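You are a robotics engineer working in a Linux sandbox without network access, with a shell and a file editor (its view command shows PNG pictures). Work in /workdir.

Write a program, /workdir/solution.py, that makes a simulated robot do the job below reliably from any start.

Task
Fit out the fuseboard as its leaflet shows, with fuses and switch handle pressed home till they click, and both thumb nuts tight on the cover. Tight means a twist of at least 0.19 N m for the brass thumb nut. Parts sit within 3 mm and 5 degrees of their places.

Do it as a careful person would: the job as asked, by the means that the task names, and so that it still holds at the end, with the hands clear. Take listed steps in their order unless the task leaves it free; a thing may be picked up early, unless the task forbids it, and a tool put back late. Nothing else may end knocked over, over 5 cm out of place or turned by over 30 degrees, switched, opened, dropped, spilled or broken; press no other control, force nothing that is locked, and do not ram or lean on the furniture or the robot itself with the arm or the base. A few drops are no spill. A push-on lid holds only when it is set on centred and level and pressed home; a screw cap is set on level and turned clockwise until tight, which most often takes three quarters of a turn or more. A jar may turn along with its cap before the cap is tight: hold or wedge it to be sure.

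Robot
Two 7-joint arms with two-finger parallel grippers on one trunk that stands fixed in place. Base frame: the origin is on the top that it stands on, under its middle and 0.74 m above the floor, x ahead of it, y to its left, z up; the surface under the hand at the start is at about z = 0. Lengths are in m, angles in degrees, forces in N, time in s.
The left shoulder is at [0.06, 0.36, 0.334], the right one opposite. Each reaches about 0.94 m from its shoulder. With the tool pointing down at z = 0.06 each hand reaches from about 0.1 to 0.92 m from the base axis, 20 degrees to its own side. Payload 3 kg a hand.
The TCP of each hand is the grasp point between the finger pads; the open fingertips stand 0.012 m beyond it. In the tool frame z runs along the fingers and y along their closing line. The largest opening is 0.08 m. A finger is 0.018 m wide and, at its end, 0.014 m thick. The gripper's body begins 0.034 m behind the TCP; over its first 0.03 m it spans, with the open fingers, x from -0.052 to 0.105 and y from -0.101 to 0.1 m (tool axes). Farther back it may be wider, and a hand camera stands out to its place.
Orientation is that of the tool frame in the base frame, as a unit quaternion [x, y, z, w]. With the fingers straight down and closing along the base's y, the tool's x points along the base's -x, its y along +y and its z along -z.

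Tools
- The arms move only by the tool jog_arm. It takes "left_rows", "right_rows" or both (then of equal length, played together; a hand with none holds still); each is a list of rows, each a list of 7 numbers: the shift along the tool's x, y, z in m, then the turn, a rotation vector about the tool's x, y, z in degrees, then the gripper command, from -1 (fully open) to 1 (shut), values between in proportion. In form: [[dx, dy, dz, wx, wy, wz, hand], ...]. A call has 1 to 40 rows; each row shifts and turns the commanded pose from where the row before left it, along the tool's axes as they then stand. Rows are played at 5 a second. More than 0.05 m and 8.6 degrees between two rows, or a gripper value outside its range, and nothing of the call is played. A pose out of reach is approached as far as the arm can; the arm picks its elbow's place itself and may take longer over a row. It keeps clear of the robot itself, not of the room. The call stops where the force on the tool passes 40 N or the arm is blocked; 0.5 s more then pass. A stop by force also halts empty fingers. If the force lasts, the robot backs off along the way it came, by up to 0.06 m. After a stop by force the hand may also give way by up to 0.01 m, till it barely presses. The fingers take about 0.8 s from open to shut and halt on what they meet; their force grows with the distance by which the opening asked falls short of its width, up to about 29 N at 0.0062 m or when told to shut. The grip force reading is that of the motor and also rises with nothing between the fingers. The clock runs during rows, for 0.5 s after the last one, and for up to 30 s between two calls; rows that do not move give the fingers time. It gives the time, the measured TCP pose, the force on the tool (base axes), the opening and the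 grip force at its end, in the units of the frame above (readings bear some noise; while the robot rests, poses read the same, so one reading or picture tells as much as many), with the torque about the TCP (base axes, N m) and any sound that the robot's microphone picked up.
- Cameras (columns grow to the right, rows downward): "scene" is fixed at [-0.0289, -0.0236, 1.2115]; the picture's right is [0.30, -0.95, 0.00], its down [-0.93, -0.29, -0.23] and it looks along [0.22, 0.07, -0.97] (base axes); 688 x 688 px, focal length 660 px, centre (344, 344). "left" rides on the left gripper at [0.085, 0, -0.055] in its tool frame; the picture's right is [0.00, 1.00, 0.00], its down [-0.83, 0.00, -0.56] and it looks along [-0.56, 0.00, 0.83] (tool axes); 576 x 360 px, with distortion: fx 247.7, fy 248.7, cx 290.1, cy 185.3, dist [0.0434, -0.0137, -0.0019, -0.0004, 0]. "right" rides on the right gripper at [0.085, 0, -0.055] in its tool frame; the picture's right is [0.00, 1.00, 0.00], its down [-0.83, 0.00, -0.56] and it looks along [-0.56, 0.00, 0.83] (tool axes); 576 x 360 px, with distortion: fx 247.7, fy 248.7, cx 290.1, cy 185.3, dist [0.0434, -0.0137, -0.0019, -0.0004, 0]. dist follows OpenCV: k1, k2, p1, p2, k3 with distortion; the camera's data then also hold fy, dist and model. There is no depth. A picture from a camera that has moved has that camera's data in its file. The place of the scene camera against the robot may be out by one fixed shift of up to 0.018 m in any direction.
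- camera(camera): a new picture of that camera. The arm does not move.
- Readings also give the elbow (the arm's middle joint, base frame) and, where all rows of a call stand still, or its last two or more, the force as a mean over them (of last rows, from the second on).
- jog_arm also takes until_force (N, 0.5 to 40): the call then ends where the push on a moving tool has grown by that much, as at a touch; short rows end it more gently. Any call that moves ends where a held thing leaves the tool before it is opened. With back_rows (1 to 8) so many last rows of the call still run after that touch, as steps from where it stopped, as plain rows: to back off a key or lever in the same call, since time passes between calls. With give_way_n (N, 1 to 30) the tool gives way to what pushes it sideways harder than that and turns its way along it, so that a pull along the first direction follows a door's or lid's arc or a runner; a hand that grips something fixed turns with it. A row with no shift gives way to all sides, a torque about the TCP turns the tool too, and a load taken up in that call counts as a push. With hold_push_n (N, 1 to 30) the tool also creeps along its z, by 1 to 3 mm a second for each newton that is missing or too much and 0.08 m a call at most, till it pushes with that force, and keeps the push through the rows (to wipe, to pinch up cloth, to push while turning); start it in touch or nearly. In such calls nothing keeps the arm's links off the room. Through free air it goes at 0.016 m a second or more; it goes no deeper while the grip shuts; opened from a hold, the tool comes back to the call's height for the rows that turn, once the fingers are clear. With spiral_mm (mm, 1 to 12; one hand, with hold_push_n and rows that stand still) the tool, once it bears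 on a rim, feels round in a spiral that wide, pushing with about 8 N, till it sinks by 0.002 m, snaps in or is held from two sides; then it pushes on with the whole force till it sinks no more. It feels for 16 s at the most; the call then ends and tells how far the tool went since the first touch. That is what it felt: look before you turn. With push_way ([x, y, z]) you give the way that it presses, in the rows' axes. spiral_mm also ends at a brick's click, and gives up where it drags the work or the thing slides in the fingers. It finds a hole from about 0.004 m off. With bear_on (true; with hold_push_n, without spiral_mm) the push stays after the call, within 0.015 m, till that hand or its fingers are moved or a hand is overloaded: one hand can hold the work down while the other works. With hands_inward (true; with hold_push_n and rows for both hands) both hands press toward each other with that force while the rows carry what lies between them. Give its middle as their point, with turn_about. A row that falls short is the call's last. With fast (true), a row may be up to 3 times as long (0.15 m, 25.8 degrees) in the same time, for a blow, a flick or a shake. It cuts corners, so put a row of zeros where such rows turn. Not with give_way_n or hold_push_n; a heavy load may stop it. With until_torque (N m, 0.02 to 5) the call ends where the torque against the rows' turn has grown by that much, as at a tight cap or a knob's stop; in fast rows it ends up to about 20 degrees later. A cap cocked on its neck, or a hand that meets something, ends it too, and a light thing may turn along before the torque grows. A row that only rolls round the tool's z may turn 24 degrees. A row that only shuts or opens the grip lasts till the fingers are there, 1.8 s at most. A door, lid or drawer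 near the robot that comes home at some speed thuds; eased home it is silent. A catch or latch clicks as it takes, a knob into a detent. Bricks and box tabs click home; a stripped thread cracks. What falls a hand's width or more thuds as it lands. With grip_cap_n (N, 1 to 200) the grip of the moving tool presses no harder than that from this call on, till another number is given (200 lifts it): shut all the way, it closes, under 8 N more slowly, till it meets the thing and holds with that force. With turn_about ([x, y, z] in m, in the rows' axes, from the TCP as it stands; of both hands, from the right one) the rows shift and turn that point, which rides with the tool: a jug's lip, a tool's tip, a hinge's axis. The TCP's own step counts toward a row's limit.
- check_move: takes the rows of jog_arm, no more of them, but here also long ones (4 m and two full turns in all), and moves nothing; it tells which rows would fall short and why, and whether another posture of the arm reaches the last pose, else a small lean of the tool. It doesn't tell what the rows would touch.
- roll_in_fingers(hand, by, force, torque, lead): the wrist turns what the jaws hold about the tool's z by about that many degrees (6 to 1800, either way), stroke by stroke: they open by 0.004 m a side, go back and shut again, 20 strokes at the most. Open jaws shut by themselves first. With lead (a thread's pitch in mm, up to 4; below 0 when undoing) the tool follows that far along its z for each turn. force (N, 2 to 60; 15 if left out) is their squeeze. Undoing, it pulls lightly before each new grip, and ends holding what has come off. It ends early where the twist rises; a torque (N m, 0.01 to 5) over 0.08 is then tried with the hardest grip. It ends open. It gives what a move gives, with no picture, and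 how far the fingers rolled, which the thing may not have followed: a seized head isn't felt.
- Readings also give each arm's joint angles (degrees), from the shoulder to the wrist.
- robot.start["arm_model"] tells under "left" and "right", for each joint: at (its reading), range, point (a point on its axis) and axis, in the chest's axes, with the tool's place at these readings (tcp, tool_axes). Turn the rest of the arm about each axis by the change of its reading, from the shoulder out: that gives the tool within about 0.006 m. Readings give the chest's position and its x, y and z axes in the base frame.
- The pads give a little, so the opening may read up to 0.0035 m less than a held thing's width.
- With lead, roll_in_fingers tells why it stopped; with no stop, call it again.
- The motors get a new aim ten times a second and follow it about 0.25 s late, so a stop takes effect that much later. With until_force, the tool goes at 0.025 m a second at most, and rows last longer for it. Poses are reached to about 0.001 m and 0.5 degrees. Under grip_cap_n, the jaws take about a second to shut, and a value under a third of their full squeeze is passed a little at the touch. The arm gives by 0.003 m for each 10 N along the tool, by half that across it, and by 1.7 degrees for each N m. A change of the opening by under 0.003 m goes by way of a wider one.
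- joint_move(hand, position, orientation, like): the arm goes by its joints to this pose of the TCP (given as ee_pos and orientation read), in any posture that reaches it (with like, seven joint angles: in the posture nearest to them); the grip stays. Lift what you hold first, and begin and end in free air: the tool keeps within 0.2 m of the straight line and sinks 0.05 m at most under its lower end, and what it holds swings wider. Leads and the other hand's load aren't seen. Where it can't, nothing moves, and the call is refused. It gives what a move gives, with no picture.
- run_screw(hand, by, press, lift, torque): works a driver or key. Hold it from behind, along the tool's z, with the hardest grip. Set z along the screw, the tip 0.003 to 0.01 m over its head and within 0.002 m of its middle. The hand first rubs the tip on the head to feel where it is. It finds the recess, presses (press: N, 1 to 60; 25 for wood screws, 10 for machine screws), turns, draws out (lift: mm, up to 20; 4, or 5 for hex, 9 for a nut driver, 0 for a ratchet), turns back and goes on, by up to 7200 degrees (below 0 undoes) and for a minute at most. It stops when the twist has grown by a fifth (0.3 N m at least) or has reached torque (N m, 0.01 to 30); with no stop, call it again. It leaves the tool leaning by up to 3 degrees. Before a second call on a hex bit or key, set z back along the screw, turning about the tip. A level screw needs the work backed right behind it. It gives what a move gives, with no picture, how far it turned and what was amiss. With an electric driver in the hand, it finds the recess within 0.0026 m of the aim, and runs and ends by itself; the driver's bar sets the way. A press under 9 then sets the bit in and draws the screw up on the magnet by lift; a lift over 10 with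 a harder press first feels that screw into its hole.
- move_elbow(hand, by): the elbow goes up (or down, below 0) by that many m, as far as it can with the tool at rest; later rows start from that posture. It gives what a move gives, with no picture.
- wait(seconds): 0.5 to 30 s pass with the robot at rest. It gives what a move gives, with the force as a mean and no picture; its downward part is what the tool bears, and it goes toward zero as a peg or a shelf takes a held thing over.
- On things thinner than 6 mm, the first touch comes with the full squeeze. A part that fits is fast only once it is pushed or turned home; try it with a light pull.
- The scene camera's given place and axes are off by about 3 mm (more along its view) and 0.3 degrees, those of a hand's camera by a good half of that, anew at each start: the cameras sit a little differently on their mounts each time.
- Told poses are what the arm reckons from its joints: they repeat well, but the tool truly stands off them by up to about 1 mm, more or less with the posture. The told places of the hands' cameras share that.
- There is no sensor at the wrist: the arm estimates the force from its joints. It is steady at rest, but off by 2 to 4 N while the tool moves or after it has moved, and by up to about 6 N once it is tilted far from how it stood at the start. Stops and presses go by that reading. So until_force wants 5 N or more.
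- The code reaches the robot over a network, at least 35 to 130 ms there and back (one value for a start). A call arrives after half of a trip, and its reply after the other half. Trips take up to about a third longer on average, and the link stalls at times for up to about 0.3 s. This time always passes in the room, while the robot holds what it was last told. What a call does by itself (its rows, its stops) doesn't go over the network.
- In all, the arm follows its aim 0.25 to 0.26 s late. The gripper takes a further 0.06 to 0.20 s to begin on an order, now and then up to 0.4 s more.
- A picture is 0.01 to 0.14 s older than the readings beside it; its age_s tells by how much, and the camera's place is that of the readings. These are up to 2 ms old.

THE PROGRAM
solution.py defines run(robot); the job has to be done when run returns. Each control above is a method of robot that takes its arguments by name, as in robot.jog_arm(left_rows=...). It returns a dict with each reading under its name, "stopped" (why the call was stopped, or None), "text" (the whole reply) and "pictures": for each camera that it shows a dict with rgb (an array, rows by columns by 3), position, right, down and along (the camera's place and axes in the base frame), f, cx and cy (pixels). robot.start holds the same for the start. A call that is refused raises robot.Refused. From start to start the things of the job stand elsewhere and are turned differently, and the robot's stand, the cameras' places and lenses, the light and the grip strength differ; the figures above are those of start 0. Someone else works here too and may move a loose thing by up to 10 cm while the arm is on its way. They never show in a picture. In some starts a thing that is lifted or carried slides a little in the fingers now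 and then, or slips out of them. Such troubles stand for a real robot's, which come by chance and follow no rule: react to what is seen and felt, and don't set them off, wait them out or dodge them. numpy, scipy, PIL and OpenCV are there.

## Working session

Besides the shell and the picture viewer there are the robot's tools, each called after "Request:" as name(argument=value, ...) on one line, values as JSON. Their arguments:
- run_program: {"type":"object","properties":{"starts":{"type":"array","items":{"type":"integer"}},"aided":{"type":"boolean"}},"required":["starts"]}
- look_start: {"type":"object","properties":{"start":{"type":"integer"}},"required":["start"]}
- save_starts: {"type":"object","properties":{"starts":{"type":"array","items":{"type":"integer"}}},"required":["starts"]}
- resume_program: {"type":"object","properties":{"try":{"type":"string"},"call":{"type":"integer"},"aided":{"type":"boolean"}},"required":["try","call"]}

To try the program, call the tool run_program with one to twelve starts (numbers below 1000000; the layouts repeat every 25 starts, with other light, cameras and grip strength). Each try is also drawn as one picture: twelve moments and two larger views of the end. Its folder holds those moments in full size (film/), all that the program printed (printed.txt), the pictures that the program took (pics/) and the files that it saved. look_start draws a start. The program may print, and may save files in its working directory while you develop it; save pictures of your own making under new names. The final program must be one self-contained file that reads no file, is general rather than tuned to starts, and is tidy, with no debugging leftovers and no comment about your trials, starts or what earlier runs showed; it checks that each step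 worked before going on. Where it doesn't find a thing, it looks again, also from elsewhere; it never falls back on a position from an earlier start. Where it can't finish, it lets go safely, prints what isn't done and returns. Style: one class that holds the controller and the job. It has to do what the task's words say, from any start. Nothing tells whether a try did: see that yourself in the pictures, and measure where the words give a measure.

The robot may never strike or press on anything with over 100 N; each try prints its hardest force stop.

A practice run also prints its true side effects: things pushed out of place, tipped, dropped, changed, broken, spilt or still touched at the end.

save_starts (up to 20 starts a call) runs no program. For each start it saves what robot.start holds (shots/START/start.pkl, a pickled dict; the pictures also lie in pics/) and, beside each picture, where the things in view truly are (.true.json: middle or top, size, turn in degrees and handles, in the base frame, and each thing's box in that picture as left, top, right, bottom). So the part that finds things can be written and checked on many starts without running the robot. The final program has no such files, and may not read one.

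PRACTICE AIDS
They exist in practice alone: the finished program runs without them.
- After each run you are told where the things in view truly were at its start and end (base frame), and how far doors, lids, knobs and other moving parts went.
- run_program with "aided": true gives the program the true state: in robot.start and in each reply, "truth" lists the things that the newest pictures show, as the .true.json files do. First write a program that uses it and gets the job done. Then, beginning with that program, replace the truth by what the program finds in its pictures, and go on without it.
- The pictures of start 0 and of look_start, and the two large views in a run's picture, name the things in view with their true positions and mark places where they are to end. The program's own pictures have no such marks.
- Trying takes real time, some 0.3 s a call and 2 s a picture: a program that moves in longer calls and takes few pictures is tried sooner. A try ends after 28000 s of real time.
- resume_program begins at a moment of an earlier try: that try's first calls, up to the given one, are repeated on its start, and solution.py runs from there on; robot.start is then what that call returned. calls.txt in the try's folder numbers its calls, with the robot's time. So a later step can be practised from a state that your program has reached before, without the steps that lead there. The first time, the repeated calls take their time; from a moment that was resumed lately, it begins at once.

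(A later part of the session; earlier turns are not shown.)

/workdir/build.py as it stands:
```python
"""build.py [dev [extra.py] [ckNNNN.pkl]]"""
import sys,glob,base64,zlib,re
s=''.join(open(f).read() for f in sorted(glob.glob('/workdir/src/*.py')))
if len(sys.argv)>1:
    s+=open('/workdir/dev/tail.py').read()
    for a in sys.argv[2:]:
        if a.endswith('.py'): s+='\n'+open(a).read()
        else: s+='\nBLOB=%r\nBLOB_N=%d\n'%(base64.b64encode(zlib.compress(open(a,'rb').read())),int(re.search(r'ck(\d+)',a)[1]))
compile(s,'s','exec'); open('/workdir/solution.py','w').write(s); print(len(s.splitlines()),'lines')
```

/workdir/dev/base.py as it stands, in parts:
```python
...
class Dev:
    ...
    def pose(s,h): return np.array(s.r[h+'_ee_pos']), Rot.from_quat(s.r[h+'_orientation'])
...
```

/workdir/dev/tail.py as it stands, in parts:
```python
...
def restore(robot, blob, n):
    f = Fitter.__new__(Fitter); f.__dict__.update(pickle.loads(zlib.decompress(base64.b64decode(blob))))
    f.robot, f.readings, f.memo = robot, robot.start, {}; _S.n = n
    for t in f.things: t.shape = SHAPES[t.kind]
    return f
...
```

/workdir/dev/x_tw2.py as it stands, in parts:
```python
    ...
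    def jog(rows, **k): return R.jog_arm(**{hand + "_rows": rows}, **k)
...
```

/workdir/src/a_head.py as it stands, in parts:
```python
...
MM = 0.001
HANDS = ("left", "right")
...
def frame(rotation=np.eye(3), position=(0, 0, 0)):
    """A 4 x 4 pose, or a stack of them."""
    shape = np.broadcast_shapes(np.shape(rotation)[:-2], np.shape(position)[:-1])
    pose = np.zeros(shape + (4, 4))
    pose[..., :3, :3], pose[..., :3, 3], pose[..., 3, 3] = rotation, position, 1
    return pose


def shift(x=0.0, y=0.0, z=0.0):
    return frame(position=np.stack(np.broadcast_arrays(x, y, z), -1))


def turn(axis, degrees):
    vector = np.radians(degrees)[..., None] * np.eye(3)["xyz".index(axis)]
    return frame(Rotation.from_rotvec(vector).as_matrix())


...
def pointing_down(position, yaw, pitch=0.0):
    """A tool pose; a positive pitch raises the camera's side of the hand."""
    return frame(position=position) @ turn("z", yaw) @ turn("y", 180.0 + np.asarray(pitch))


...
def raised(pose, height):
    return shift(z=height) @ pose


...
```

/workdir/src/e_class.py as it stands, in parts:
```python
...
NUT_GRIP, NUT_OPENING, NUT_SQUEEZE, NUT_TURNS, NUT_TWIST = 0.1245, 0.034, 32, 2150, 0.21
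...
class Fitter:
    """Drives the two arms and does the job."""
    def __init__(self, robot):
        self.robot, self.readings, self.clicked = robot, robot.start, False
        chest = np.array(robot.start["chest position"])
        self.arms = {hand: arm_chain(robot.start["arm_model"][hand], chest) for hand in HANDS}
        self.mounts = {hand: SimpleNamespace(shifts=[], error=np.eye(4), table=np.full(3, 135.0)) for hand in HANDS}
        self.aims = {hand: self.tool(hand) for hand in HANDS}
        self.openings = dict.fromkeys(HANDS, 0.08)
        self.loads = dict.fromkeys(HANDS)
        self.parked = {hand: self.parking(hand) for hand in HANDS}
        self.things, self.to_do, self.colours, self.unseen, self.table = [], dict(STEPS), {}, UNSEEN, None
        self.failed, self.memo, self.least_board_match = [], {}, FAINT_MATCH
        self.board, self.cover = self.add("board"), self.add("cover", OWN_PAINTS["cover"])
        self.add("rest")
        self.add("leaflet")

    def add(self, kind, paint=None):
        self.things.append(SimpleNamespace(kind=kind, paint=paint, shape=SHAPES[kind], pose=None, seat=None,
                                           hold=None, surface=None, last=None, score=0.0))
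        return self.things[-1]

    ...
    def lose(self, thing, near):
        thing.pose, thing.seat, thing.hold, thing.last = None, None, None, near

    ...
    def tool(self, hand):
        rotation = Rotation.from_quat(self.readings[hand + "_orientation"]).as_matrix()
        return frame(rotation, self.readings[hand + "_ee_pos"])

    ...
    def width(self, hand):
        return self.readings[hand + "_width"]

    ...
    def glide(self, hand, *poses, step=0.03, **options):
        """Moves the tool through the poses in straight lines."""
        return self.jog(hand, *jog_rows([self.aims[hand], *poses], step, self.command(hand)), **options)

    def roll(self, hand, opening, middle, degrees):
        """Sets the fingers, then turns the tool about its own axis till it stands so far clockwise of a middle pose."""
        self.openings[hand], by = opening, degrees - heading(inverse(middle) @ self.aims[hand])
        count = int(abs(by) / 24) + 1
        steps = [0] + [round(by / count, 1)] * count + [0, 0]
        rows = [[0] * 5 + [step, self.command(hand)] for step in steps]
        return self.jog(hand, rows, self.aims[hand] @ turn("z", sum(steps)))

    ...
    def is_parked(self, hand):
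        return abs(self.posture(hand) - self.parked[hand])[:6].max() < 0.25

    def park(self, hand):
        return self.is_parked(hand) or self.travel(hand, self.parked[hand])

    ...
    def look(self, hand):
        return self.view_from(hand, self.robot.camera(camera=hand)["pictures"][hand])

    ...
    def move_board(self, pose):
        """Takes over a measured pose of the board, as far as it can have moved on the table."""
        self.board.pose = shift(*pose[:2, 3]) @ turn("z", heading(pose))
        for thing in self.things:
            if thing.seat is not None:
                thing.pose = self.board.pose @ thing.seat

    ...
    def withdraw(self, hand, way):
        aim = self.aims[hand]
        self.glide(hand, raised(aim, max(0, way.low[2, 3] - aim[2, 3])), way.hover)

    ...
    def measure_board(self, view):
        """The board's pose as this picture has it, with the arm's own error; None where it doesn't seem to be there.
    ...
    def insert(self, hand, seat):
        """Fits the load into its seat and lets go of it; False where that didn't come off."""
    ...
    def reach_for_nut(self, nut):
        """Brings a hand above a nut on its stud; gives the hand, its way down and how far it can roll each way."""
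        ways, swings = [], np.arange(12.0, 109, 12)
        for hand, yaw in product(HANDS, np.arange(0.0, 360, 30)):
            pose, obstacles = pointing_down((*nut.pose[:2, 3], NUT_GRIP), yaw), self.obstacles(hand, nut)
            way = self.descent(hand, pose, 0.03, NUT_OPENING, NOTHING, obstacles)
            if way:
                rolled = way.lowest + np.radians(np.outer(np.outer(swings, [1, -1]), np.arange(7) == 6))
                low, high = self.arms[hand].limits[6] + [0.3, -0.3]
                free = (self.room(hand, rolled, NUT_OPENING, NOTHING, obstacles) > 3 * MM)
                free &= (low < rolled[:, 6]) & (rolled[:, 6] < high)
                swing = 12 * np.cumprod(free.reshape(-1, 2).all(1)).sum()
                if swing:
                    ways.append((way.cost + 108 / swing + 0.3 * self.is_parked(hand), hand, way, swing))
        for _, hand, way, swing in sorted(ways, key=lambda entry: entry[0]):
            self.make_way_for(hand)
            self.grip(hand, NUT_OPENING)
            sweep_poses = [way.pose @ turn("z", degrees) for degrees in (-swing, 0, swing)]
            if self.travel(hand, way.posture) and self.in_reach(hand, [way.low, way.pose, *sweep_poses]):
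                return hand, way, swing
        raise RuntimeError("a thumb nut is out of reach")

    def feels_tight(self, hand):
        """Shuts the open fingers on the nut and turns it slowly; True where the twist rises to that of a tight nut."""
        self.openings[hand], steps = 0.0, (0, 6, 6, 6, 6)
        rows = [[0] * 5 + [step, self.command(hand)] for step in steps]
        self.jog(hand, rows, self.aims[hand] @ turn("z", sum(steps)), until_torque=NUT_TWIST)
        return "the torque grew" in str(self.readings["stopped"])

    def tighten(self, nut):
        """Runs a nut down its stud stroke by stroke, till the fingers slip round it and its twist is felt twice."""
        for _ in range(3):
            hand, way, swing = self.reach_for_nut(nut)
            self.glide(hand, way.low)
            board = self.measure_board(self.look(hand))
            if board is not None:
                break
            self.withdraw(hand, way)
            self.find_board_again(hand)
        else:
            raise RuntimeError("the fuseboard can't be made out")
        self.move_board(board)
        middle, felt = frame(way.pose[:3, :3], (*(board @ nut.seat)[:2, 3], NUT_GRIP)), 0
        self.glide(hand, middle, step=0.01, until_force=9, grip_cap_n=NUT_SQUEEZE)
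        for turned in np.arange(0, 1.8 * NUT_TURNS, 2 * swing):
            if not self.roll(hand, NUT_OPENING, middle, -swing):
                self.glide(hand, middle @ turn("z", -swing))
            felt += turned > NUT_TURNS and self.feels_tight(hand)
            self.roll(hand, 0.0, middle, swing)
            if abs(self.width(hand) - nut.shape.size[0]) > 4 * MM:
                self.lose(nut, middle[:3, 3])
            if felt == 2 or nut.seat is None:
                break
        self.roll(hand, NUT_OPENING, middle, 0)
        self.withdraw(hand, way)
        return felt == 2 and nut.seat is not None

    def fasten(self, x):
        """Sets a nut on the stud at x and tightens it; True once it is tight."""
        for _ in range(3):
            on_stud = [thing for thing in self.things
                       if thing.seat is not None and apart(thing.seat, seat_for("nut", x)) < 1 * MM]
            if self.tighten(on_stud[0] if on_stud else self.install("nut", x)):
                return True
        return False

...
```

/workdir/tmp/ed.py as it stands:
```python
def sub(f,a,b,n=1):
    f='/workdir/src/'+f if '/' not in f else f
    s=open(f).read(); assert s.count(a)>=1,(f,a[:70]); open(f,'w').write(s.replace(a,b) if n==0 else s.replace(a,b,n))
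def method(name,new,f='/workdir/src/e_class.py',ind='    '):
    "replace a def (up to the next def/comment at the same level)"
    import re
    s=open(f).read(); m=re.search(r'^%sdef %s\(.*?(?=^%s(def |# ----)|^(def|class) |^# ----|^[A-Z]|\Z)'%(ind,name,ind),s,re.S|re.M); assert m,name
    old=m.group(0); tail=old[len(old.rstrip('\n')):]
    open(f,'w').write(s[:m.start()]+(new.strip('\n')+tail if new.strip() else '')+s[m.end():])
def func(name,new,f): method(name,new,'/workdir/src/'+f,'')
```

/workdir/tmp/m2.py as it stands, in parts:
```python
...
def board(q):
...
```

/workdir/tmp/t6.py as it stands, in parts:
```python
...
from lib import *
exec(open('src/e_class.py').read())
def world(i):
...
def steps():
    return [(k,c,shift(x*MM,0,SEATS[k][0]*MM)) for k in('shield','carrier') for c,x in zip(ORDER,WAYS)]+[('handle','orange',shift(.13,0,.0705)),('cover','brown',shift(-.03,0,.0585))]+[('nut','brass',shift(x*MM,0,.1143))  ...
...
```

Request:
resume_program(try="028_start51", call=519, aided=false)

```text
start 51: the program ran to its end; ended at 1422 s after 321 calls; force stops 0; side effects: none; picture: runs/033_start51/film.png
truly, at the start (base frame, m): spare fuseboard middle [0.285, 0.0, 0.06], turned -90.0 degrees; red fuse shield middle [0.363, -0.428, 0.008], turned 132.0 degrees; white fuse shield middle [0.536, -0.351, 0.008], turned -178.0 degrees; green fuse shield middle [0.278, -0.329, 0.008], turned -156.0 degrees; white fuse shield middle [0.501, -0.084, 0.008], turned -58.0 degrees; yellow fuse shield middle [0.45, -0.157, 0.008], turned 155.0 degrees; clear fuse cover middle [0.449, 0.097, 0.033], turned -111.0 degrees; blue fuse carrier middle [0.483, 0.291, 0.02], turned -56.0 degrees; white fuse carrier middle [0.086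, 0.119, 0.02], turned -91.0 degrees; green fuse carrier middle [0.427, 0.478, 0.02], turned 79.0 degrees; white fuse carrier middle [0.362, 0.38, 0.02], turned -159.0 degrees; main switch handle middle [0.485, -0.221, 0.012], turned -166.0 degrees; brass thumb nut middle [0.276, -0.425, 0.007], turned 99.0 degrees; brass thumb nut middle [0.217, -0.241, 0.007], turned 166.0 degrees; fuseboard leaflet middle [0.644, 0.0, 0.133], turned -90.0 degrees
truly, at the end (base frame, m): spare fuseboard middle [0.293, 0.004, 0.06], turned -93.0 degrees; red fuse shield middle [0.298, 0.114, 0.066], turned -93.0 degrees; blue fuse shield middle [0.296, 0.082, 0.066], turned 87.0 degrees; white fuse shield middle [0.295, 0.051, 0.066], turned -93.0 degrees; green fuse shield middle [0.319, -0.284, 0.008], turned -167.0 degrees; white fuse shield middle [0.292, -0.014, 0.066], turned 87.0 degrees; yellow fuse shield middle [0.29, -0.046, 0.066], turned 88.0 degrees; clear fuse cover middle [0.295, 0.034, 0.091], turned -93.0 degrees; red fuse carrier middle [0.298, 0.114, 0.083], turned -93.0 degrees; blue fuse carrier middle [0.297, 0.082, 0.083], turned -92.0 degrees; white fuse carrier middle [0.292, -0.013, 0.083], turned 87.0 degrees; green fuse carrier middle [0.294, 0.018, 0.08], turned 87.0 degrees; white fuse carrier middle [0.295, 0.051, 0.083], turned -93.0 degrees; yellow fuse carrier middle [0.29, -0.046, 0.083], turned 87.0 degrees; main switch handle middle [0.286, -0.125, 0.083], turned 87.0 degrees; brass thumb nut middle [0.276, -0.425, 0.007], turned 99.0 degrees
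calls 0 clock 772.7 cpu 1
```

```bash
cd /workdir && cut -c1-200 runs/033_start51/log.txt | grep -v "^/"
```

```text
width 0.0242
ccw -0.158 cw -0.148
ccw -0.045 cw -0.055
ccw -0.293 cw -0.245
pre 0 speed 3 0.17:no 0.19:no 0.21:no 0.25:no 0.17:no 0.19:no 0.21:no 0.25:no 0.17:34 0.19:no 0.21:no 0.25:no
pre 0 speed 6 0.17:35 0.19:no 0.21:no 0.25:no 0.17:no 0.19:no 0.21:no 0.25:no 0.17:7 0.19:no 0.21:no 0.25:no
pre 6 speed 3 0.17:7 0.19:no 0.21:no 0.25:no 0.17:no 0.19:no 0.21:no 0.25:no 0.17:40 0.19:no 0.21:no 0.25:no
pre 6 speed 6 0.17:no 0.19:no 0.21:no 0.25:no 0.17:no 0.19:41 0.21:no 0.25:no 0.17:no 0.19:no 0.21:no 0.25:no
pre 12 speed 3 0.17:38 0.19:45 0.21:no 0.25:no 0.17:no 0.19:no 0.21:no 0.25:no 0.17:no 0.19:no 0.21:no 0.25:no
pre 12 speed 6 0.17:no 0.19:no 0.21:no 0.25:no 0.17:no 0.19:no 0.21:no 0.25:no 0.17:no 0.19:no 0.21:no 0.25:no
```

```bash
cd /workdir && cat > dev/x_tw3.py <<'EOF'
def experiment(robot):
    global L
    f = restore(robot, BLOB, BLOB_N); R = robot._r; f.robot = R; LL = L; L = lambda *a: None
    f.aims = {h: f.tool(h) for h in HANDS}; f.openings["right"] = NUT_OPENING
    nut = [t for t in f.things if t.kind == "nut" and t.seat is not None][0]
    def centre(hand, rot):
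        f.roll(hand, NUT_OPENING, frame(rot), 0); f.glide(hand, frame(rot, (*f.aims[hand][:2, 3], 0.1545)))
        b = f.measure_board(f.look(hand)); f.move_board(b)
        m = frame(rot, (*(b @ nut.seat)[:2, 3], NUT_GRIP)); f.glide(hand, m, step=0.01); return m
    def peak(hand, m, start, name, cap=32):
        f.glide(hand, frame(f.aims[hand][:3, :3], m[:3, 3]), grip_cap_n=cap); out = []
        for th in (0.15, 0.17, 0.19, 0.21, 0.23, 0.25, 0.28):
            f.roll(hand, NUT_OPENING, m, start); f.openings[hand] = 0.0
            rows = [[0] * 5 + [s, 1] for s in (0, 6, 6, 6, 6, 6, 6)]
            f.jog(hand, rows, f.aims[hand] @ turn("z", 36.0), until_torque=th); out.append("+" if f.readings["stopped"] else "-")
            F, g, w = f.readings[hand + "_wrist_force"], f.readings[hand + "_finger_force"], f.width(hand)
        f.roll(hand, NUT_OPENING, m, start); LL(hand, name, "".join(out), F, g, w, (m[:2, 3] * 1e3).round(1))
    hand = "right"; rot = pointing_down((0, 0, 0), -60.0)[:3, :3]; m = centre(hand, rot)
    for k in range(12):
        f.roll(hand, NUT_OPENING, m, -108); f.roll(hand, 0.0, m, 108)
    for start in (-108, -20, 60): peak(hand, centre(hand, rot), start, "roll %d" % start)
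    for dz in (-2.5, 2.5): peak(hand, raised(centre(hand, rot), dz * MM), -108, "dz %g" % dz)
    peak(hand, centre(hand, rot), -108, "nocap", 200)
    for dx in (-4, 4): peak(hand, frame(rot, (centre(hand, rot) @ turn("z", -90.0) @ shift(dx * MM))[:3, 3]), -108, "dx %g" % dx)
    m = centre(hand, rot); f.glide(hand, raised(m, 0.06)); f.park("right")
    real = Fitter.descent
    Fitter.descent = lambda s, h, *a: real(s, h, *a) if h == "left" else None
    hand, way, swing = f.reach_for_nut(nut); LL(hand, swing); f.glide(hand, way.low); rot = way.pose[:3, :3]
    for start in (-swing, 0): peak(hand, centre(hand, rot), start, "roll %d" % start)
EOF
python build.py dev dev/x_tw3.py runs/028_start51/ck0509.pkl
```

```text
1981 lines
```

Request:
resume_program(try="028_start51", call=519, aided=false)

```text
start 51: the program ran to its end; ended at 1210 s after 242 calls; force stops 0; side effects: none; picture: runs/034_start51/film.png
truly, at the start (base frame, m): spare fuseboard middle [0.285, 0.0, 0.06], turned -90.0 degrees; red fuse shield middle [0.363, -0.428, 0.008], turned 132.0 degrees; white fuse shield middle [0.536, -0.351, 0.008], turned -178.0 degrees; green fuse shield middle [0.278, -0.329, 0.008], turned -156.0 degrees; white fuse shield middle [0.501, -0.084, 0.008], turned -58.0 degrees; yellow fuse shield middle [0.45, -0.157, 0.008], turned 155.0 degrees; clear fuse cover middle [0.449, 0.097, 0.033], turned -111.0 degrees; blue fuse carrier middle [0.483, 0.291, 0.02], turned -56.0 degrees; white fuse carrier middle [0.086, 0.119, 0.02], turned -91.0 degrees; green fuse carrier middle [0.427, 0.478, 0.02], turned 79.0 degrees; white fuse carrier middle [0.362, 0.38, 0.02], turned -159.0 degrees; main switch handle middle [0.485,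 -0.221, 0.012], turned -166.0 degrees; brass thumb nut middle [0.276, -0.425, 0.007], turned 99.0 degrees; brass thumb nut middle [0.217, -0.241, 0.007], turned 166.0 degrees; fuseboard leaflet middle [0.644, 0.0, 0.133], turned -90.0 degrees
truly, at the end (base frame, m): spare fuseboard middle [0.282, -0.002, 0.06], turned -89.0 degrees; red fuse shield middle [0.28, 0.108, 0.066], turned -89.0 degrees; blue fuse shield middle [0.281, 0.076, 0.066], turned 91.0 degrees; white fuse shield middle [0.281, 0.044, 0.066], turned -89.0 degrees; green fuse shield middle [0.319, -0.284, 0.008], turned -167.0 degrees; white fuse shield middle [0.282, -0.021, 0.066], turned 91.0 degrees; yellow fuse shield middle [0.283, -0.053, 0.066], turned 92.0 degrees; clear fuse cover middle [0.282, 0.028, 0.091], turned -89.0 degrees; red fuse carrier middle [0.28, 0.107, 0.083], turned -89.0 degrees; blue fuse carrier middle [0.28, 0.076, 0.083], turned -88.0 degrees; white fuse carrier middle [0.282, -0.02, 0.083], turned 91.0 degrees; green fuse carrier middle [0.282, 0.011, 0.08], turned 91.0 degrees; white fuse carrier middle [0.281, 0.044, 0.083], turned -89.0 degrees; yellow fuse carrier middle [0.283, -0.053, 0.083], turned 91.0 degrees; main switch handle middle [0.285, -0.132, 0.083], turned 91.0 degrees; brass thumb nut middle [0.276, -0.425, 0.007], turned 99.0 degrees
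calls 509 clock 772.7 cpu 3
```

```bash
cd /workdir && cut -c1-200 runs/034_start51/log.txt | grep -v "^/"
```

```text
right roll -108 ------- [-0.9, -0.1, 2.9] 23.0 0.0242 [284.7 138.6]
right roll -20 ------- [-0.9, 0.9, 2.3] 23.3 0.0239 [283.6 138.8]
right roll 60 ------- [-1.5, 0.6, 1.9] 22.6 0.0239 [283.1 138.7]
right dz -2.5 ------- [-2.4, 0.5, 4.6] 22.9 0.0242 [283.1 138.9]
right dz 2.5 ------- [-3.5, -3.0, 3.0] 22.6 0.0239 [283.6 138.3]
right nocap ------- [1.8, 0.2, 1.9] 22.9 0.0239 [283.4 138.5]
right dx -4 ----+-- [0.9, -1.0, 1.5] 22.8 0.0239 [285.3 139.9]
right dx 4 -+----- [-0.5, 0.2, 1.4] 23.6 0.0239 [278.7 136. ]
left 108
left roll -108 +++++++ [-1.7, -1.3, -0.2] 23.0 0.0239 [280.4 136.9]
left roll 0 ++-+++- [-3.0, -0.2, 1.6] 23.1 0.0242 [280.  136.8]
```

```bash
cd /workdir && export OMP_NUM_THREADS=1 OPENBLAS_NUM_THREADS=1 && cat > tmp/e5.py <<'EOF'
import sys; sys.path.insert(0,'tmp')
from ed import *
E='e_class.py'
sub(E,'''        self.loads = dict.fromkeys(HANDS)
''','''        self.loads, self.left_loose = dict.fromkeys(HANDS), dict.fromkeys(HANDS, 0)
''')
sub(E,"hold=None, surface=None, last=None, score=0.0))","hold=None, surface=None, last=None, score=0.0, turned=0))")
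sub(E,"thing.pose, thing.seat, thing.hold, thing.last = None, None, None, near","thing.pose, thing.seat, thing.hold, thing.last, thing.turned = None, None, None, near, 0")
sub(E,'''        """Brings a hand above a nut on its stud; gives the hand, its way down and how far it can roll each way."""
''','''        """Brings a hand above a nut on its stud; gives the hand, its way down and how far it can roll each way.

        A hand that has failed to get a nut tight gives way to the other one.
        """
''')
sub(E,'''                    ways.append((way.cost + 108 / swing + 0.3 * self.is_parked(hand), hand, way, swing))
''','''                    cost = way.cost + 108 / swing + 0.3 * self.is_parked(hand) + 20 * self.left_loose[hand]
                    ways.append((cost, hand, way, swing))
''')
s=open('src/e_class.py').read()
a=s.index("        for turned in np.arange(0, 1.8 * NUT_TURNS"); b=s.index("    def fasten(")
s=s[:a]+'''        most = max(nut.turned, NUT_TURNS) + 1050
        while felt < 2 and nut.seat is not None and nut.turned < most:
            if not self.roll(hand, NUT_OPENING, middle, -swing):
                self.glide(hand, middle @ turn("z", -swing))
            felt += nut.turned > NUT_TURNS and self.feels_tight(hand)
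            self.roll(hand, 0.0, middle, swing)
            nut.turned += 2 * swing
            if abs(self.width(hand) - nut.shape.size[0]) > 4 * MM:
                self.lose(nut, middle[:3, 3])
        self.roll(hand, NUT_OPENING, middle, 0)
        self.withdraw(hand, way)
        self.left_loose[hand] += felt < 2 and nut.seat is not None
        return felt == 2 and nut.seat is not None

'''+s[b:]
s=s.replace('''        """Sets a nut on the stud at x and tightens it; True once it is tight."""
        for _ in range(3):''','''        """Sets a nut on the stud at x and tightens it; True once it is tight."""
        for _ in range(4):''')
open('src/e_class.py','w').write(s)
EOF
python tmp/e5.py && python build.py && awk 'length>120{print FILENAME": "FNR": "$0}' src/*.py; sed -n '/    def tighten/,/    def free_nuts/p' solution.py; cat > tmp/t19.py <<'EOF'
import sys; sys.path.insert(0,'tmp')
from t6 import *
for i in range(25):
    f=world(i); out=[]
    for k,c,seat in steps():
        t=[t for t in f.things if t.kind==k and t.paint==c and t.seat is None][0]; t.seat=seat; t.pose=f.board.pose@seat
    for nut in [t for t in f.things if t.kind=='nut']:
        for h in HANDS:
            f.left_loose={x:int(x!=h) for x in HANDS}; f.make_way_for=f.grip=lambda *a:None; f.travel=f.in_reach=lambda *a:True
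            hand,way,swing=f.reach_for_nut(nut); out.append('%s%d'%(hand[0] if hand==h else 'X',swing))
    print(i,*out,end=' | ',flush=True)
EOF
python tmp/t19.py
```

```text
1831 lines
    def tighten(self, nut):
        """Runs a nut down its stud stroke by stroke, till the fingers slip round it and its twist is felt twice."""
        for _ in range(3):
            hand, way, swing = self.reach_for_nut(nut)
            self.glide(hand, way.low)
            board = self.measure_board(self.look(hand))
            if board is not None:
                break
            self.withdraw(hand, way)
            self.find_board_again(hand)
        else:
            raise RuntimeError("the fuseboard can't be made out")
        self.move_board(board)
        middle, felt = frame(way.pose[:3, :3], (*(board @ nut.seat)[:2, 3], NUT_GRIP)), 0
        self.glide(hand, middle, step=0.01, until_force=9, grip_cap_n=NUT_SQUEEZE)
        most = max(nut.turned, NUT_TURNS) + 1050
        while felt < 2 and nut.seat is not None and nut.turned < most:
            if not self.roll(hand, NUT_OPENING, middle, -swing):
                self.glide(hand, middle @ turn("z", -swing))
            felt += nut.turned > NUT_TURNS and self.feels_tight(hand)
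            self.roll(hand, 0.0, middle, swing)
            nut.turned += 2 * swing
            if abs(self.width(hand) - nut.shape.size[0]) > 4 * MM:
                self.lose(nut, middle[:3, 3])
        self.roll(hand, NUT_OPENING, middle, 0)
        self.withdraw(hand, way)
        self.left_loose[hand] += felt < 2 and nut.seat is not None
        return felt == 2 and nut.seat is not None

    def fasten(self, x):
        """Sets a nut on the stud at x and tightens it; True once it is tight."""
        for _ in range(4):
            on_stud = [thing for thing in self.things
                       if thing.seat is not None and apart(thing.seat, seat_for("nut", x)) < 1 * MM]
            if self.tighten(on_stud[0] if on_stud else self.install("nut", x)):
                return True
        return False

    def free_nuts(self):
0 l108 r108 l108 r108 | 1 l108 r108 l108 r108 | 2 l108 r108 l108 X108 | 3 l108 r108 l108 r108 | 4 l108 r108 l108 r108 | 5 l108 r108 l108 r108 | 6 X108 r108 l108 r108 | 7 l108 r108 l108 r108 | 8 X108 r108 l108 r108 | 9 X108 r108 l108 r108 | 10 l108 r108 l108 r108 | 11 l108 r108 l108 r108 | 12 l108 r108 l108 r108 | 13 l108 r108 l108 r108 | 14 l108 r108 l108 r108 | 15 l108 r108 l108 r108 | 16 l108 r108 l108 r108 | 17 l108 r108 l108 r108 | 18 X108 r108 l108 r108 | 19 l108 r108 l108 r108 | 20 l108 r108 l108 r108 | 21 X108 r108 l108 r108 | 22 l108 X108 l108 r108 | 23 l108 r108 l108 r108 | 24 l108 r108 l108 X108 | 
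```

```bash
cd /workdir && sed -i 's/left_loose/failures/g' src/e_class.py && python build.py && cp -r src tmp/src_bak6 && md5sum solution.py
```

```text
1831 lines
a15daa2a2c6d4faedf0f4eace1a0ee6b  solution.py
```

Request:
run_program(starts=[76,96,57,68,88], aided=false)

```text
start 76: the program ran to its end; ended at 1701 s after 1007 calls; force stops 0; side effects: none; picture: runs/035_start76/film.png
truly, at the start (base frame, m): spare fuseboard middle [0.285, 0.0, 0.06], turned -90.0 degrees; red fuse shield middle [0.363, -0.428, 0.008], turned 132.0 degrees; blue fuse shield middle [0.136, -0.019, 0.008], turned 96.0 degrees; white fuse shield middle [0.536, -0.351, 0.008], turned -178.0 degrees; green fuse shield middle [0.278, -0.329, 0.008], turned -156.0 degrees; white fuse shield middle [0.501, -0.084, 0.008], turned -58.0 degrees; yellow fuse shield middle [0.45, -0.157, 0.008], turned 155.0 degrees; clear fuse cover middle [0.449, 0.097, 0.033], turned -111.0 degrees; red fuse carrier middle [0.15, 0.123, 0.02], turned 0.0 degrees; blue fuse carrier middle [0.483, 0.291, 0.02], turned -56.0 degrees; white fuse carrier middle [0.086, 0.119, 0.02], turned -91.0 degrees; green fuse carrier middle [0.427, 0.478, 0.02], turned 79.0 degrees; white fuse carrier middle [0.362, 0.38, 0.02], turned -159.0 degrees; yellow fuse carrier middle [0.179, 0.257, 0.011], turned -25.0 degrees; main switch handle middle [0.485, -0.221, 0.012], turned -166.0 degrees; brass thumb nut middle [0.276, -0.425, 0.007], turned 99.0 degrees
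truly, at the end (base frame, m): spare fuseboard middle [0.285, -0.001, 0.06], turned -90.0 degrees; red fuse shield middle [0.285, 0.108, 0.066], turned -90.0 degrees; blue fuse shield middle [0.285, 0.077, 0.066], turned -90.0 degrees; white fuse shield middle [0.284, 0.046, 0.066], turned -90.0 degrees; green fuse shield middle [0.285, 0.013, 0.066], turned -90.0 degrees; white fuse shield middle [0.285, -0.019, 0.066], turned 90.0 degrees; yellow fuse shield middle [0.284, -0.052, 0.066], turned 90.0 degrees; clear fuse cover middle [0.402, 0.118, 0.031], turned -97.0 degrees; red fuse carrier middle [0.285, 0.108, 0.083], turned -90.0 degrees; blue fuse carrier middle [0.284, 0.077, 0.083], turned -91.0 degrees; white fuse carrier middle [0.285, 0.045, 0.083], turned 90.0 degrees; green fuse carrier middle [0.285, 0.013, 0.083], turned 90.0 degrees; white fuse carrier middle [0.284, -0.019, 0.083], turned 90.0 degrees; yellow fuse carrier middle [0.284, -0.051, 0.083], turned 90.0 degrees; main switch handle middle [0.285, -0.131, 0.082], turned 90.0 degrees; brass thumb nut middle [0.276, -0.425, 0.007], turned 99.0 degrees
The brown cover slipped out of the fingers.
Held up: the brown cover can't be seated
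Held up: the brown cover can't be seated
Not done: the cover, the first thumb nut, the second thumb nut.

start 96: the program ran to its end; ended at 1073 s after 612 calls; force stops 0; side effects: none; picture: runs/035_start96/film.png
truly, at the start (base frame, m): spare fuseboard middle [0.237, 0.087, 0.06], turned -115.0 degrees; red fuse shield middle [0.24, -0.32, 0.008], turned 27.0 degrees; blue fuse shield middle [0.479, -0.085, 0.008], turned -86.0 degrees; white fuse shield middle [0.519, -0.244, 0.008], turned -177.0 degrees; green fuse shield middle [0.258, -0.197, 0.008], turned -19.0 degrees; white fuse shield middle [0.311, -0.295, 0.008], turned 108.0 degrees; yellow fuse shield middle [0.439, 0.056, 0.008], turned -145.0 degrees; clear fuse cover middle [0.404, 0.445, 0.033], turned -85.0 degrees; red fuse carrier middle [0.5, 0.11, 0.02], turned 16.0 degrees; blue fuse carrier middle [0.426, 0.27, 0.02], turned 52.0 degrees; white fuse carrier middle [0.147, 0.509, 0.02], turned 100.0 degrees; green fuse carrier middle [0.494, 0.408, 0.02], turned 157.0 degrees; white fuse carrier middle [0.436, 0.195, 0.02], turned 139.0 degrees; yellow fuse carrier middle [0.216, 0.381, 0.011], turned -30.0 degrees; main switch handle middle [0.403, -0.348, 0.012], turned -74.0 degrees; brass thumb nut middle [0.651, -0.09, 0.007], turned -140.0 degrees
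truly, at the end (base frame, m): spare fuseboard middle [0.235, 0.087, 0.06], turned -116.0 degrees; red fuse shield middle [0.282, 0.185, 0.066], turned -115.0 degrees; blue fuse shield middle [0.268, 0.157, 0.066], turned -116.0 degrees; white fuse shield middle [0.227, 0.071, 0.066], turned -115.0 degrees; green fuse shield middle [0.241, 0.1, 0.066], turned -115.0 degrees; white fuse shield middle [0.254, 0.128, 0.066], turned 65.0 degrees; yellow fuse shield middle [0.214, 0.042, 0.066], turned -116.0 degrees; clear fuse cover middle [0.247, 0.115, 0.09], turned 64.0 degrees; red fuse carrier middle [0.282, 0.186, 0.083], turned 64.0 degrees; blue fuse carrier middle [0.268, 0.157, 0.083], turned 65.0 degrees; white fuse carrier middle [0.227, 0.071, 0.084], turned -116.0 degrees; green fuse carrier middle [0.241, 0.099, 0.083], turned 65.0 degrees; white fuse carrier middle [0.255, 0.128, 0.083], turned 64.0 degrees; yellow fuse carrier middle [0.213, 0.041, 0.083], turned 64.0 degrees; brass thumb nut middle [0.295, 0.213, 0.115], turned -152.0 degrees; white pizza box lid flap middle [0.29, -0.852, 0.002], turned to 0.0 degrees (shut 90.0, open 0.0)
truly, parts that move: white pizza box lid flap turns from 90 (shut) to 0 (open) degrees: 0 at the start, 0 to 0 on the way, 0 at the end
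The green shield slipped out of the fingers.
The fuseboard is fitted out.

start 57: the program ran to its end; ended at 952 s after 580 calls; force stops 0; side effects: none; picture: runs/035_start57/film.png
truly, at the start (base frame, m): spare fuseboard middle [0.333, 0.011, 0.06], turned -92.0 degrees; red fuse shield middle [0.365, -0.353, 0.008], turned -145.0 degrees; blue fuse shield middle [0.252, -0.248, 0.008], turned 159.0 degrees; white fuse shield middle [0.461, -0.396, 0.008], turned 172.0 degrees; green fuse shield middle [0.429, -0.259, 0.008], turned 132.0 degrees; yellow fuse shield middle [0.365, -0.269, 0.008], turned -16.0 degrees; clear fuse cover middle [0.397, 0.35, 0.033], turned -91.0 degrees; red fuse carrier middle [0.199, 0.244, 0.02], turned -72.0 degrees; blue fuse carrier middle [0.176, -0.011, 0.02], turned 76.0 degrees; white fuse carrier middle [0.191, 0.356, 0.02], turned 10.0 degrees; green fuse carrier middle [0.492, 0.206, 0.02], turned -81.0 degrees; white fuse carrier middle [0.571, 0.246, 0.02], turned -13.0 degrees; yellow fuse carrier middle [0.164, 0.137, 0.02], turned -142.0 degrees; main switch handle middle [0.503, -0.066, 0.012], turned 168.0 degrees; brass thumb nut middle [0.258, -0.335, 0.007], turned -123.0 degrees; brass thumb nut middle [0.442, -0.135, 0.007], turned 91.0 degrees
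truly, at the end (base frame, m): spare fuseboard middle [0.332, 0.013, 0.06], turned -93.0 degrees; white fuse shield middle [0.332, -0.006, 0.066], turned -92.0 degrees; green fuse shield middle [0.333, 0.027, 0.066], turned 88.0 degrees; yellow fuse shield middle [0.331, -0.037, 0.066], turned 87.0 degrees; clear fuse cover middle [0.334, 0.043, 0.09], turned -93.0 degrees; white fuse carrier middle [0.332, -0.005, 0.083], turned 87.0 degrees; green fuse carrier middle [0.333, 0.027, 0.083], turned -92.0 degrees; yellow fuse carrier middle [0.33, -0.037, 0.083], turned 88.0 degrees; main switch handle middle [0.327, -0.117, 0.082], turned 87.0 degrees; brass thumb nut middle [0.329, -0.067, 0.115], turned -66.0 degrees; poacher lid middle [0.355, 0.91, 0.032], turned -90.0 degrees; white pizza box lid flap middle [0.29, -0.952, 0.002], turned to 0.0 degrees (shut 90.0, open 0.0); white pizza box left lid wing middle [0.182, -1.062, 0.002], turned to 0.0 degrees (shut 90.0, open 0.0); white pizza box lid middle [0.29, -1.065, 0.002], turned to 0.0 degrees (shut 90.0, open 0.0)
truly, parts that move: white pizza box lid flap turns from 90 (shut) to 0 (open) degrees: 0 at the start, 0 to 0 on the way, 0 at the end; white pizza box left lid wing turns from 90 (shut) to 0 (open) degrees: 0 at the start, 0 to 0 on the way, 0 at the end; white pizza box lid turns from 90 (shut) to 0 (open) degrees: 0 at the start, 0 to 0 on the way, 0 at the end
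The fuseboard is fitted out.

start 68: the program ran to its end; ended at 941 s after 590 calls; force stops 0; side effects: none; picture: runs/035_start68/film.png
truly, at the start (base frame, m): spare fuseboard middle [0.346, 0.188, 0.06], turned -90.0 degrees; red fuse shield middle [0.368, -0.116, 0.008], turned -26.0 degrees; blue fuse shield middle [0.52, -0.021, 0.008], turned -133.0 degrees; white fuse shield middle [0.544, -0.176, 0.008], turned -75.0 degrees; green fuse shield middle [0.155, 0.015, 0.008], turned 53.0 degrees; yellow fuse shield middle [0.41, -0.248, 0.008], turned 98.0 degrees; clear fuse cover middle [0.449, 0.57, 0.033], turned -89.0 degrees; red fuse carrier middle [0.374, 0.576, 0.02], turned -176.0 degrees; blue fuse carrier middle [0.552, 0.216, 0.02], turned 14.0 degrees; white fuse carrier middle [0.294, 0.74, 0.02], turned 41.0 degrees; green fuse carrier middle [0.127, 0.471, 0.02], turned -125.0 degrees; white fuse carrier middle [0.166, 0.235, 0.02], turned 32.0 degrees; yellow fuse carrier middle [0.198, 0.405, 0.02], turned 67.0 degrees; main switch handle middle [0.554, 0.156, 0.012], turned -165.0 degrees; brass thumb nut middle [0.517, -0.079, 0.007], turned -81.0 degrees; brass thumb nut middle [0.277, -0.22, 0.007], turned -9.0 degrees
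truly, at the end (base frame, m): spare fuseboard middle [0.345, 0.189, 0.06], turned -90.0 degrees; red fuse shield middle [0.345, 0.298, 0.066], turned -90.0 degrees; blue fuse shield middle [0.345, 0.267, 0.066], turned -90.0 degrees; white fuse shield middle [0.345, 0.171, 0.066], turned -90.0 degrees; green fuse shield middle [0.345, 0.203, 0.066], turned 90.0 degrees; white fuse shield middle [0.345, 0.234, 0.066], turned -90.0 degrees; yellow fuse shield middle [0.345, 0.139, 0.066], turned 90.0 degrees; clear fuse cover middle [0.345, 0.219, 0.091], turned -90.0 degrees; red fuse carrier middle [0.345, 0.299, 0.083], turned 90.0 degrees; blue fuse carrier middle [0.345, 0.267, 0.083], turned 90.0 degrees; white fuse carrier middle [0.345, 0.235, 0.083], turned -91.0 degrees; green fuse carrier middle [0.345, 0.202, 0.083], turned -90.0 degrees; white fuse carrier middle [0.345, 0.17, 0.083], turned 90.0 degrees; yellow fuse carrier middle [0.345, 0.138, 0.083], turned 90.0 degrees; main switch handle middle [0.345, 0.059, 0.082], turned 90.0 degrees; brass thumb nut middle [0.345, 0.329, 0.115], turned -19.0 degrees
The fuseboard is fitted out.

start 88: the program ran to its end; ended at 1023 s after 649 calls; force stops 0; side effects: none; picture: runs/035_start88/film.png
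truly, at the start (base frame, m): spare fuseboard middle [0.27, -0.059, 0.06], turned -92.0 degrees; red fuse shield middle [0.564, -0.351, 0.008], turned 145.0 degrees; blue fuse shield middle [0.232, -0.32, 0.008], turned -161.0 degrees; white fuse shield middle [0.245, -0.499, 0.008], turned -66.0 degrees; green fuse shield middle [0.403, -0.415, 0.008], turned -58.0 degrees; white fuse shield middle [0.439, -0.123, 0.008], turned -148.0 degrees; yellow fuse shield middle [0.445, -0.26, 0.008], turned 80.0 degrees; clear fuse cover middle [0.446, 0.267, 0.033], turned 103.0 degrees; red fuse carrier middle [0.444, -0.02, 0.02], turned 10.0 degrees; blue fuse carrier middle [0.122, 0.138, 0.02], turned 13.0 degrees; white fuse carrier middle [0.366, 0.463, 0.02], turned -14.0 degrees; green fuse carrier middle [0.105, -0.007, 0.02], turned -9.0 degrees; white fuse carrier middle [0.056, 0.197, 0.02], turned 154.0 degrees; main switch handle middle [0.35, -0.301, 0.012], turned -176.0 degrees; brass thumb nut middle [0.303, -0.325, 0.007], turned 84.0 degrees; brass thumb nut middle [0.254, -0.432, 0.007], turned -144.0 degrees
truly, at the end (base frame, m): spare fuseboard middle [0.27, -0.059, 0.06], turned -93.0 degrees; red fuse shield middle [0.275, 0.05, 0.066], turned -93.0 degrees; blue fuse shield middle [0.273, 0.018, 0.066], turned -93.0 degrees; white fuse shield middle [0.272, -0.014, 0.066], turned 88.0 degrees; green fuse shield middle [0.271, -0.046, 0.066], turned 87.0 degrees; white fuse shield middle [0.269, -0.078, 0.066], turned -93.0 degrees; yellow fuse shield middle [0.268, -0.109, 0.066], turned -93.0 degrees; clear fuse cover middle [0.27, -0.03, 0.091], turned 88.0 degrees; red fuse carrier middle [0.275, 0.051, 0.083], turned 87.0 degrees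; blue fuse carrier middle [0.273, 0.019, 0.083], turned -93.0 degrees; white fuse carrier middle [0.272, -0.013, 0.083], turned -93.0 degrees; green fuse carrier middle [0.27, -0.045, 0.083], turned -93.0 degrees; white fuse carrier middle [0.269, -0.077, 0.083], turned -94.0 degrees; yellow fuse carrier middle [0.267, -0.109, 0.083], turned 88.0 degrees; main switch handle middle [0.264, -0.189, 0.082], turned -92.0 degrees; brass thumb nut middle [0.276, 0.081, 0.115], turned 88.0 degrees
The fuseboard is fitted out.
```

View /workdir/runs/035_start76/film.png

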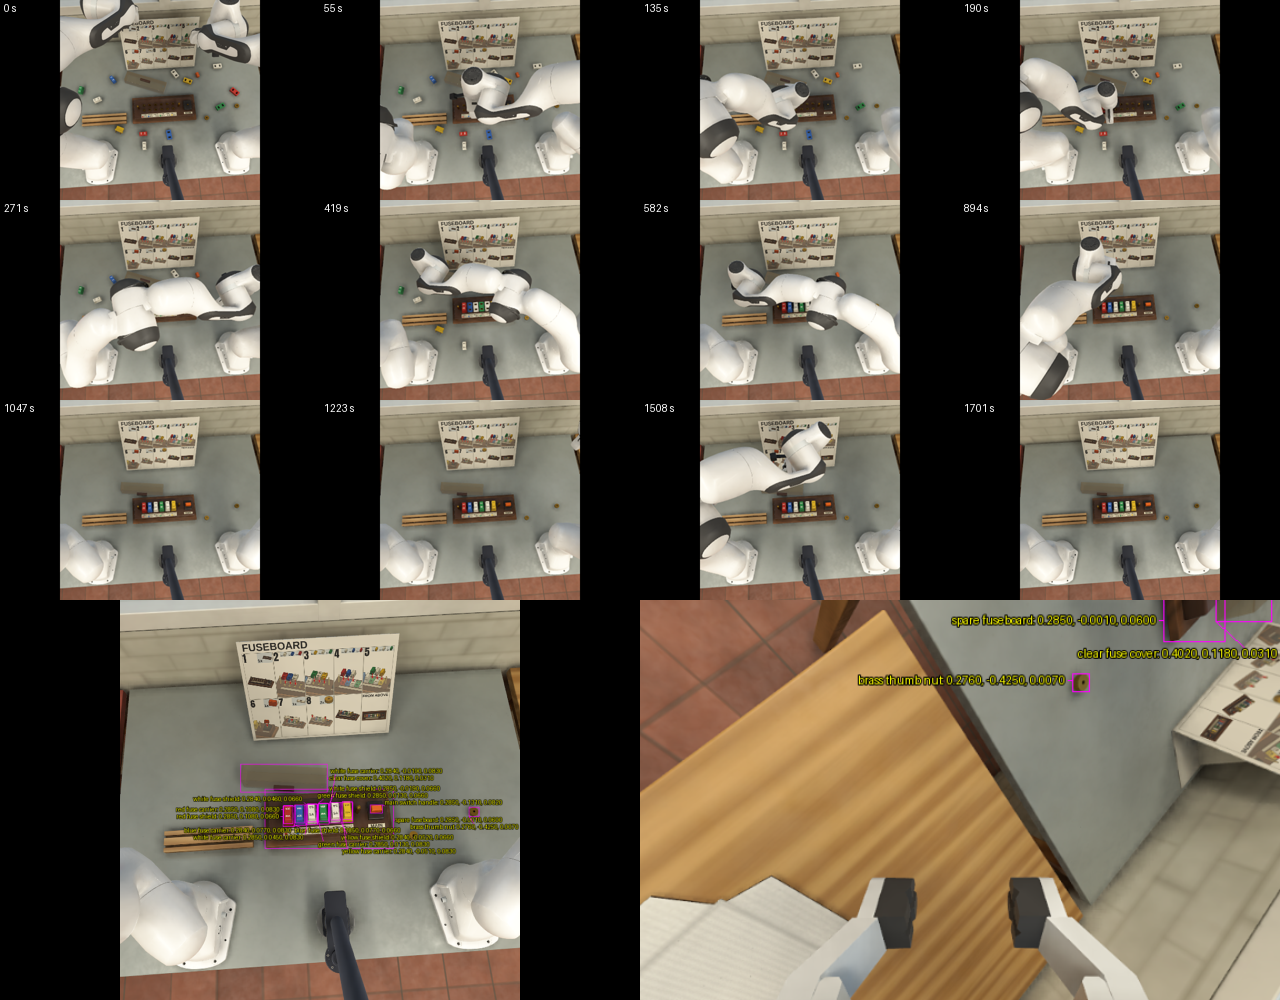

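```bash
cd /workdir; ls runs/035_start76/film; awk '$1>=462 && $1<=560 {printf "%s:%s%s ", $1, substr($4,1,2), ($1%10==0?"("$2")":"")}' runs/035_start76/calls.txt; ls runs/035_start76/pics | grep png | awk -F_ '$1>470 && $1<560' | tr '\n' ' '
```

```text
00_0s.png
01_55s.png
02_135s.png
03_190s.png
04_271s.png
05_419s.png
06_582s.png
07_894s.png
08_1047s.png
09_1223s.png
10_1508s.png
11_1701s.png
462:jo 463:jo 464:ca 465:jo 466:jo 467:jo 468:jo 469:jo 470:jo(697.9) 471:ch 472:ca 473:jo 474:ca 475:jo 476:jo 477:ca 478:jo 479:jo 480:jo(707.8) 481:jo 482:jo 483:jo 484:jo 485:ca 486:jo 487:ca 488:jo 489:jo 490:jo(733.1) 491:jo 492:jo 493:ch 494:ca 495:jo 496:jo 497:jo 498:jo 499:jo 500:jo(755.4) 501:ca 502:jo 503:ca 504:jo 505:jo 506:jo 507:jo 508:jo 509:ch 510:ca(773.8) 511:jo 512:jo 513:jo 514:jo 515:jo 516:jo 517:ca 518:jo 519:ca 520:jo(794.0) 521:jo 522:ch 523:ca 524:jo 525:jo 526:jo 527:ca 528:jo 529:ca 530:jo(807.6) 531:jo 532:ch 533:ca 534:jo 535:jo 536:jo 537:ca 538:jo 539:ca 540:jo(822.5) 541:jo 542:jo 543:jo 544:jo 545:ch 546:ca 547:jo 548:jo 549:jo 550:jo(842.1) 551:jo 552:jo 553:ca 554:jo 555:ca 556:jo 557:jo 558:jo 559:jo 560:jo(867.2) 475_left.png 477_left.png 485_left.png 490_left.png 492_left.png 495_left.png 500_left.png 502_left.png 509_left.png 518_right.png 520_right.png 523_right.png 531_left.png 534_left.png 541_right.png 548_left.png 550_left.png 558_right.png 
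```

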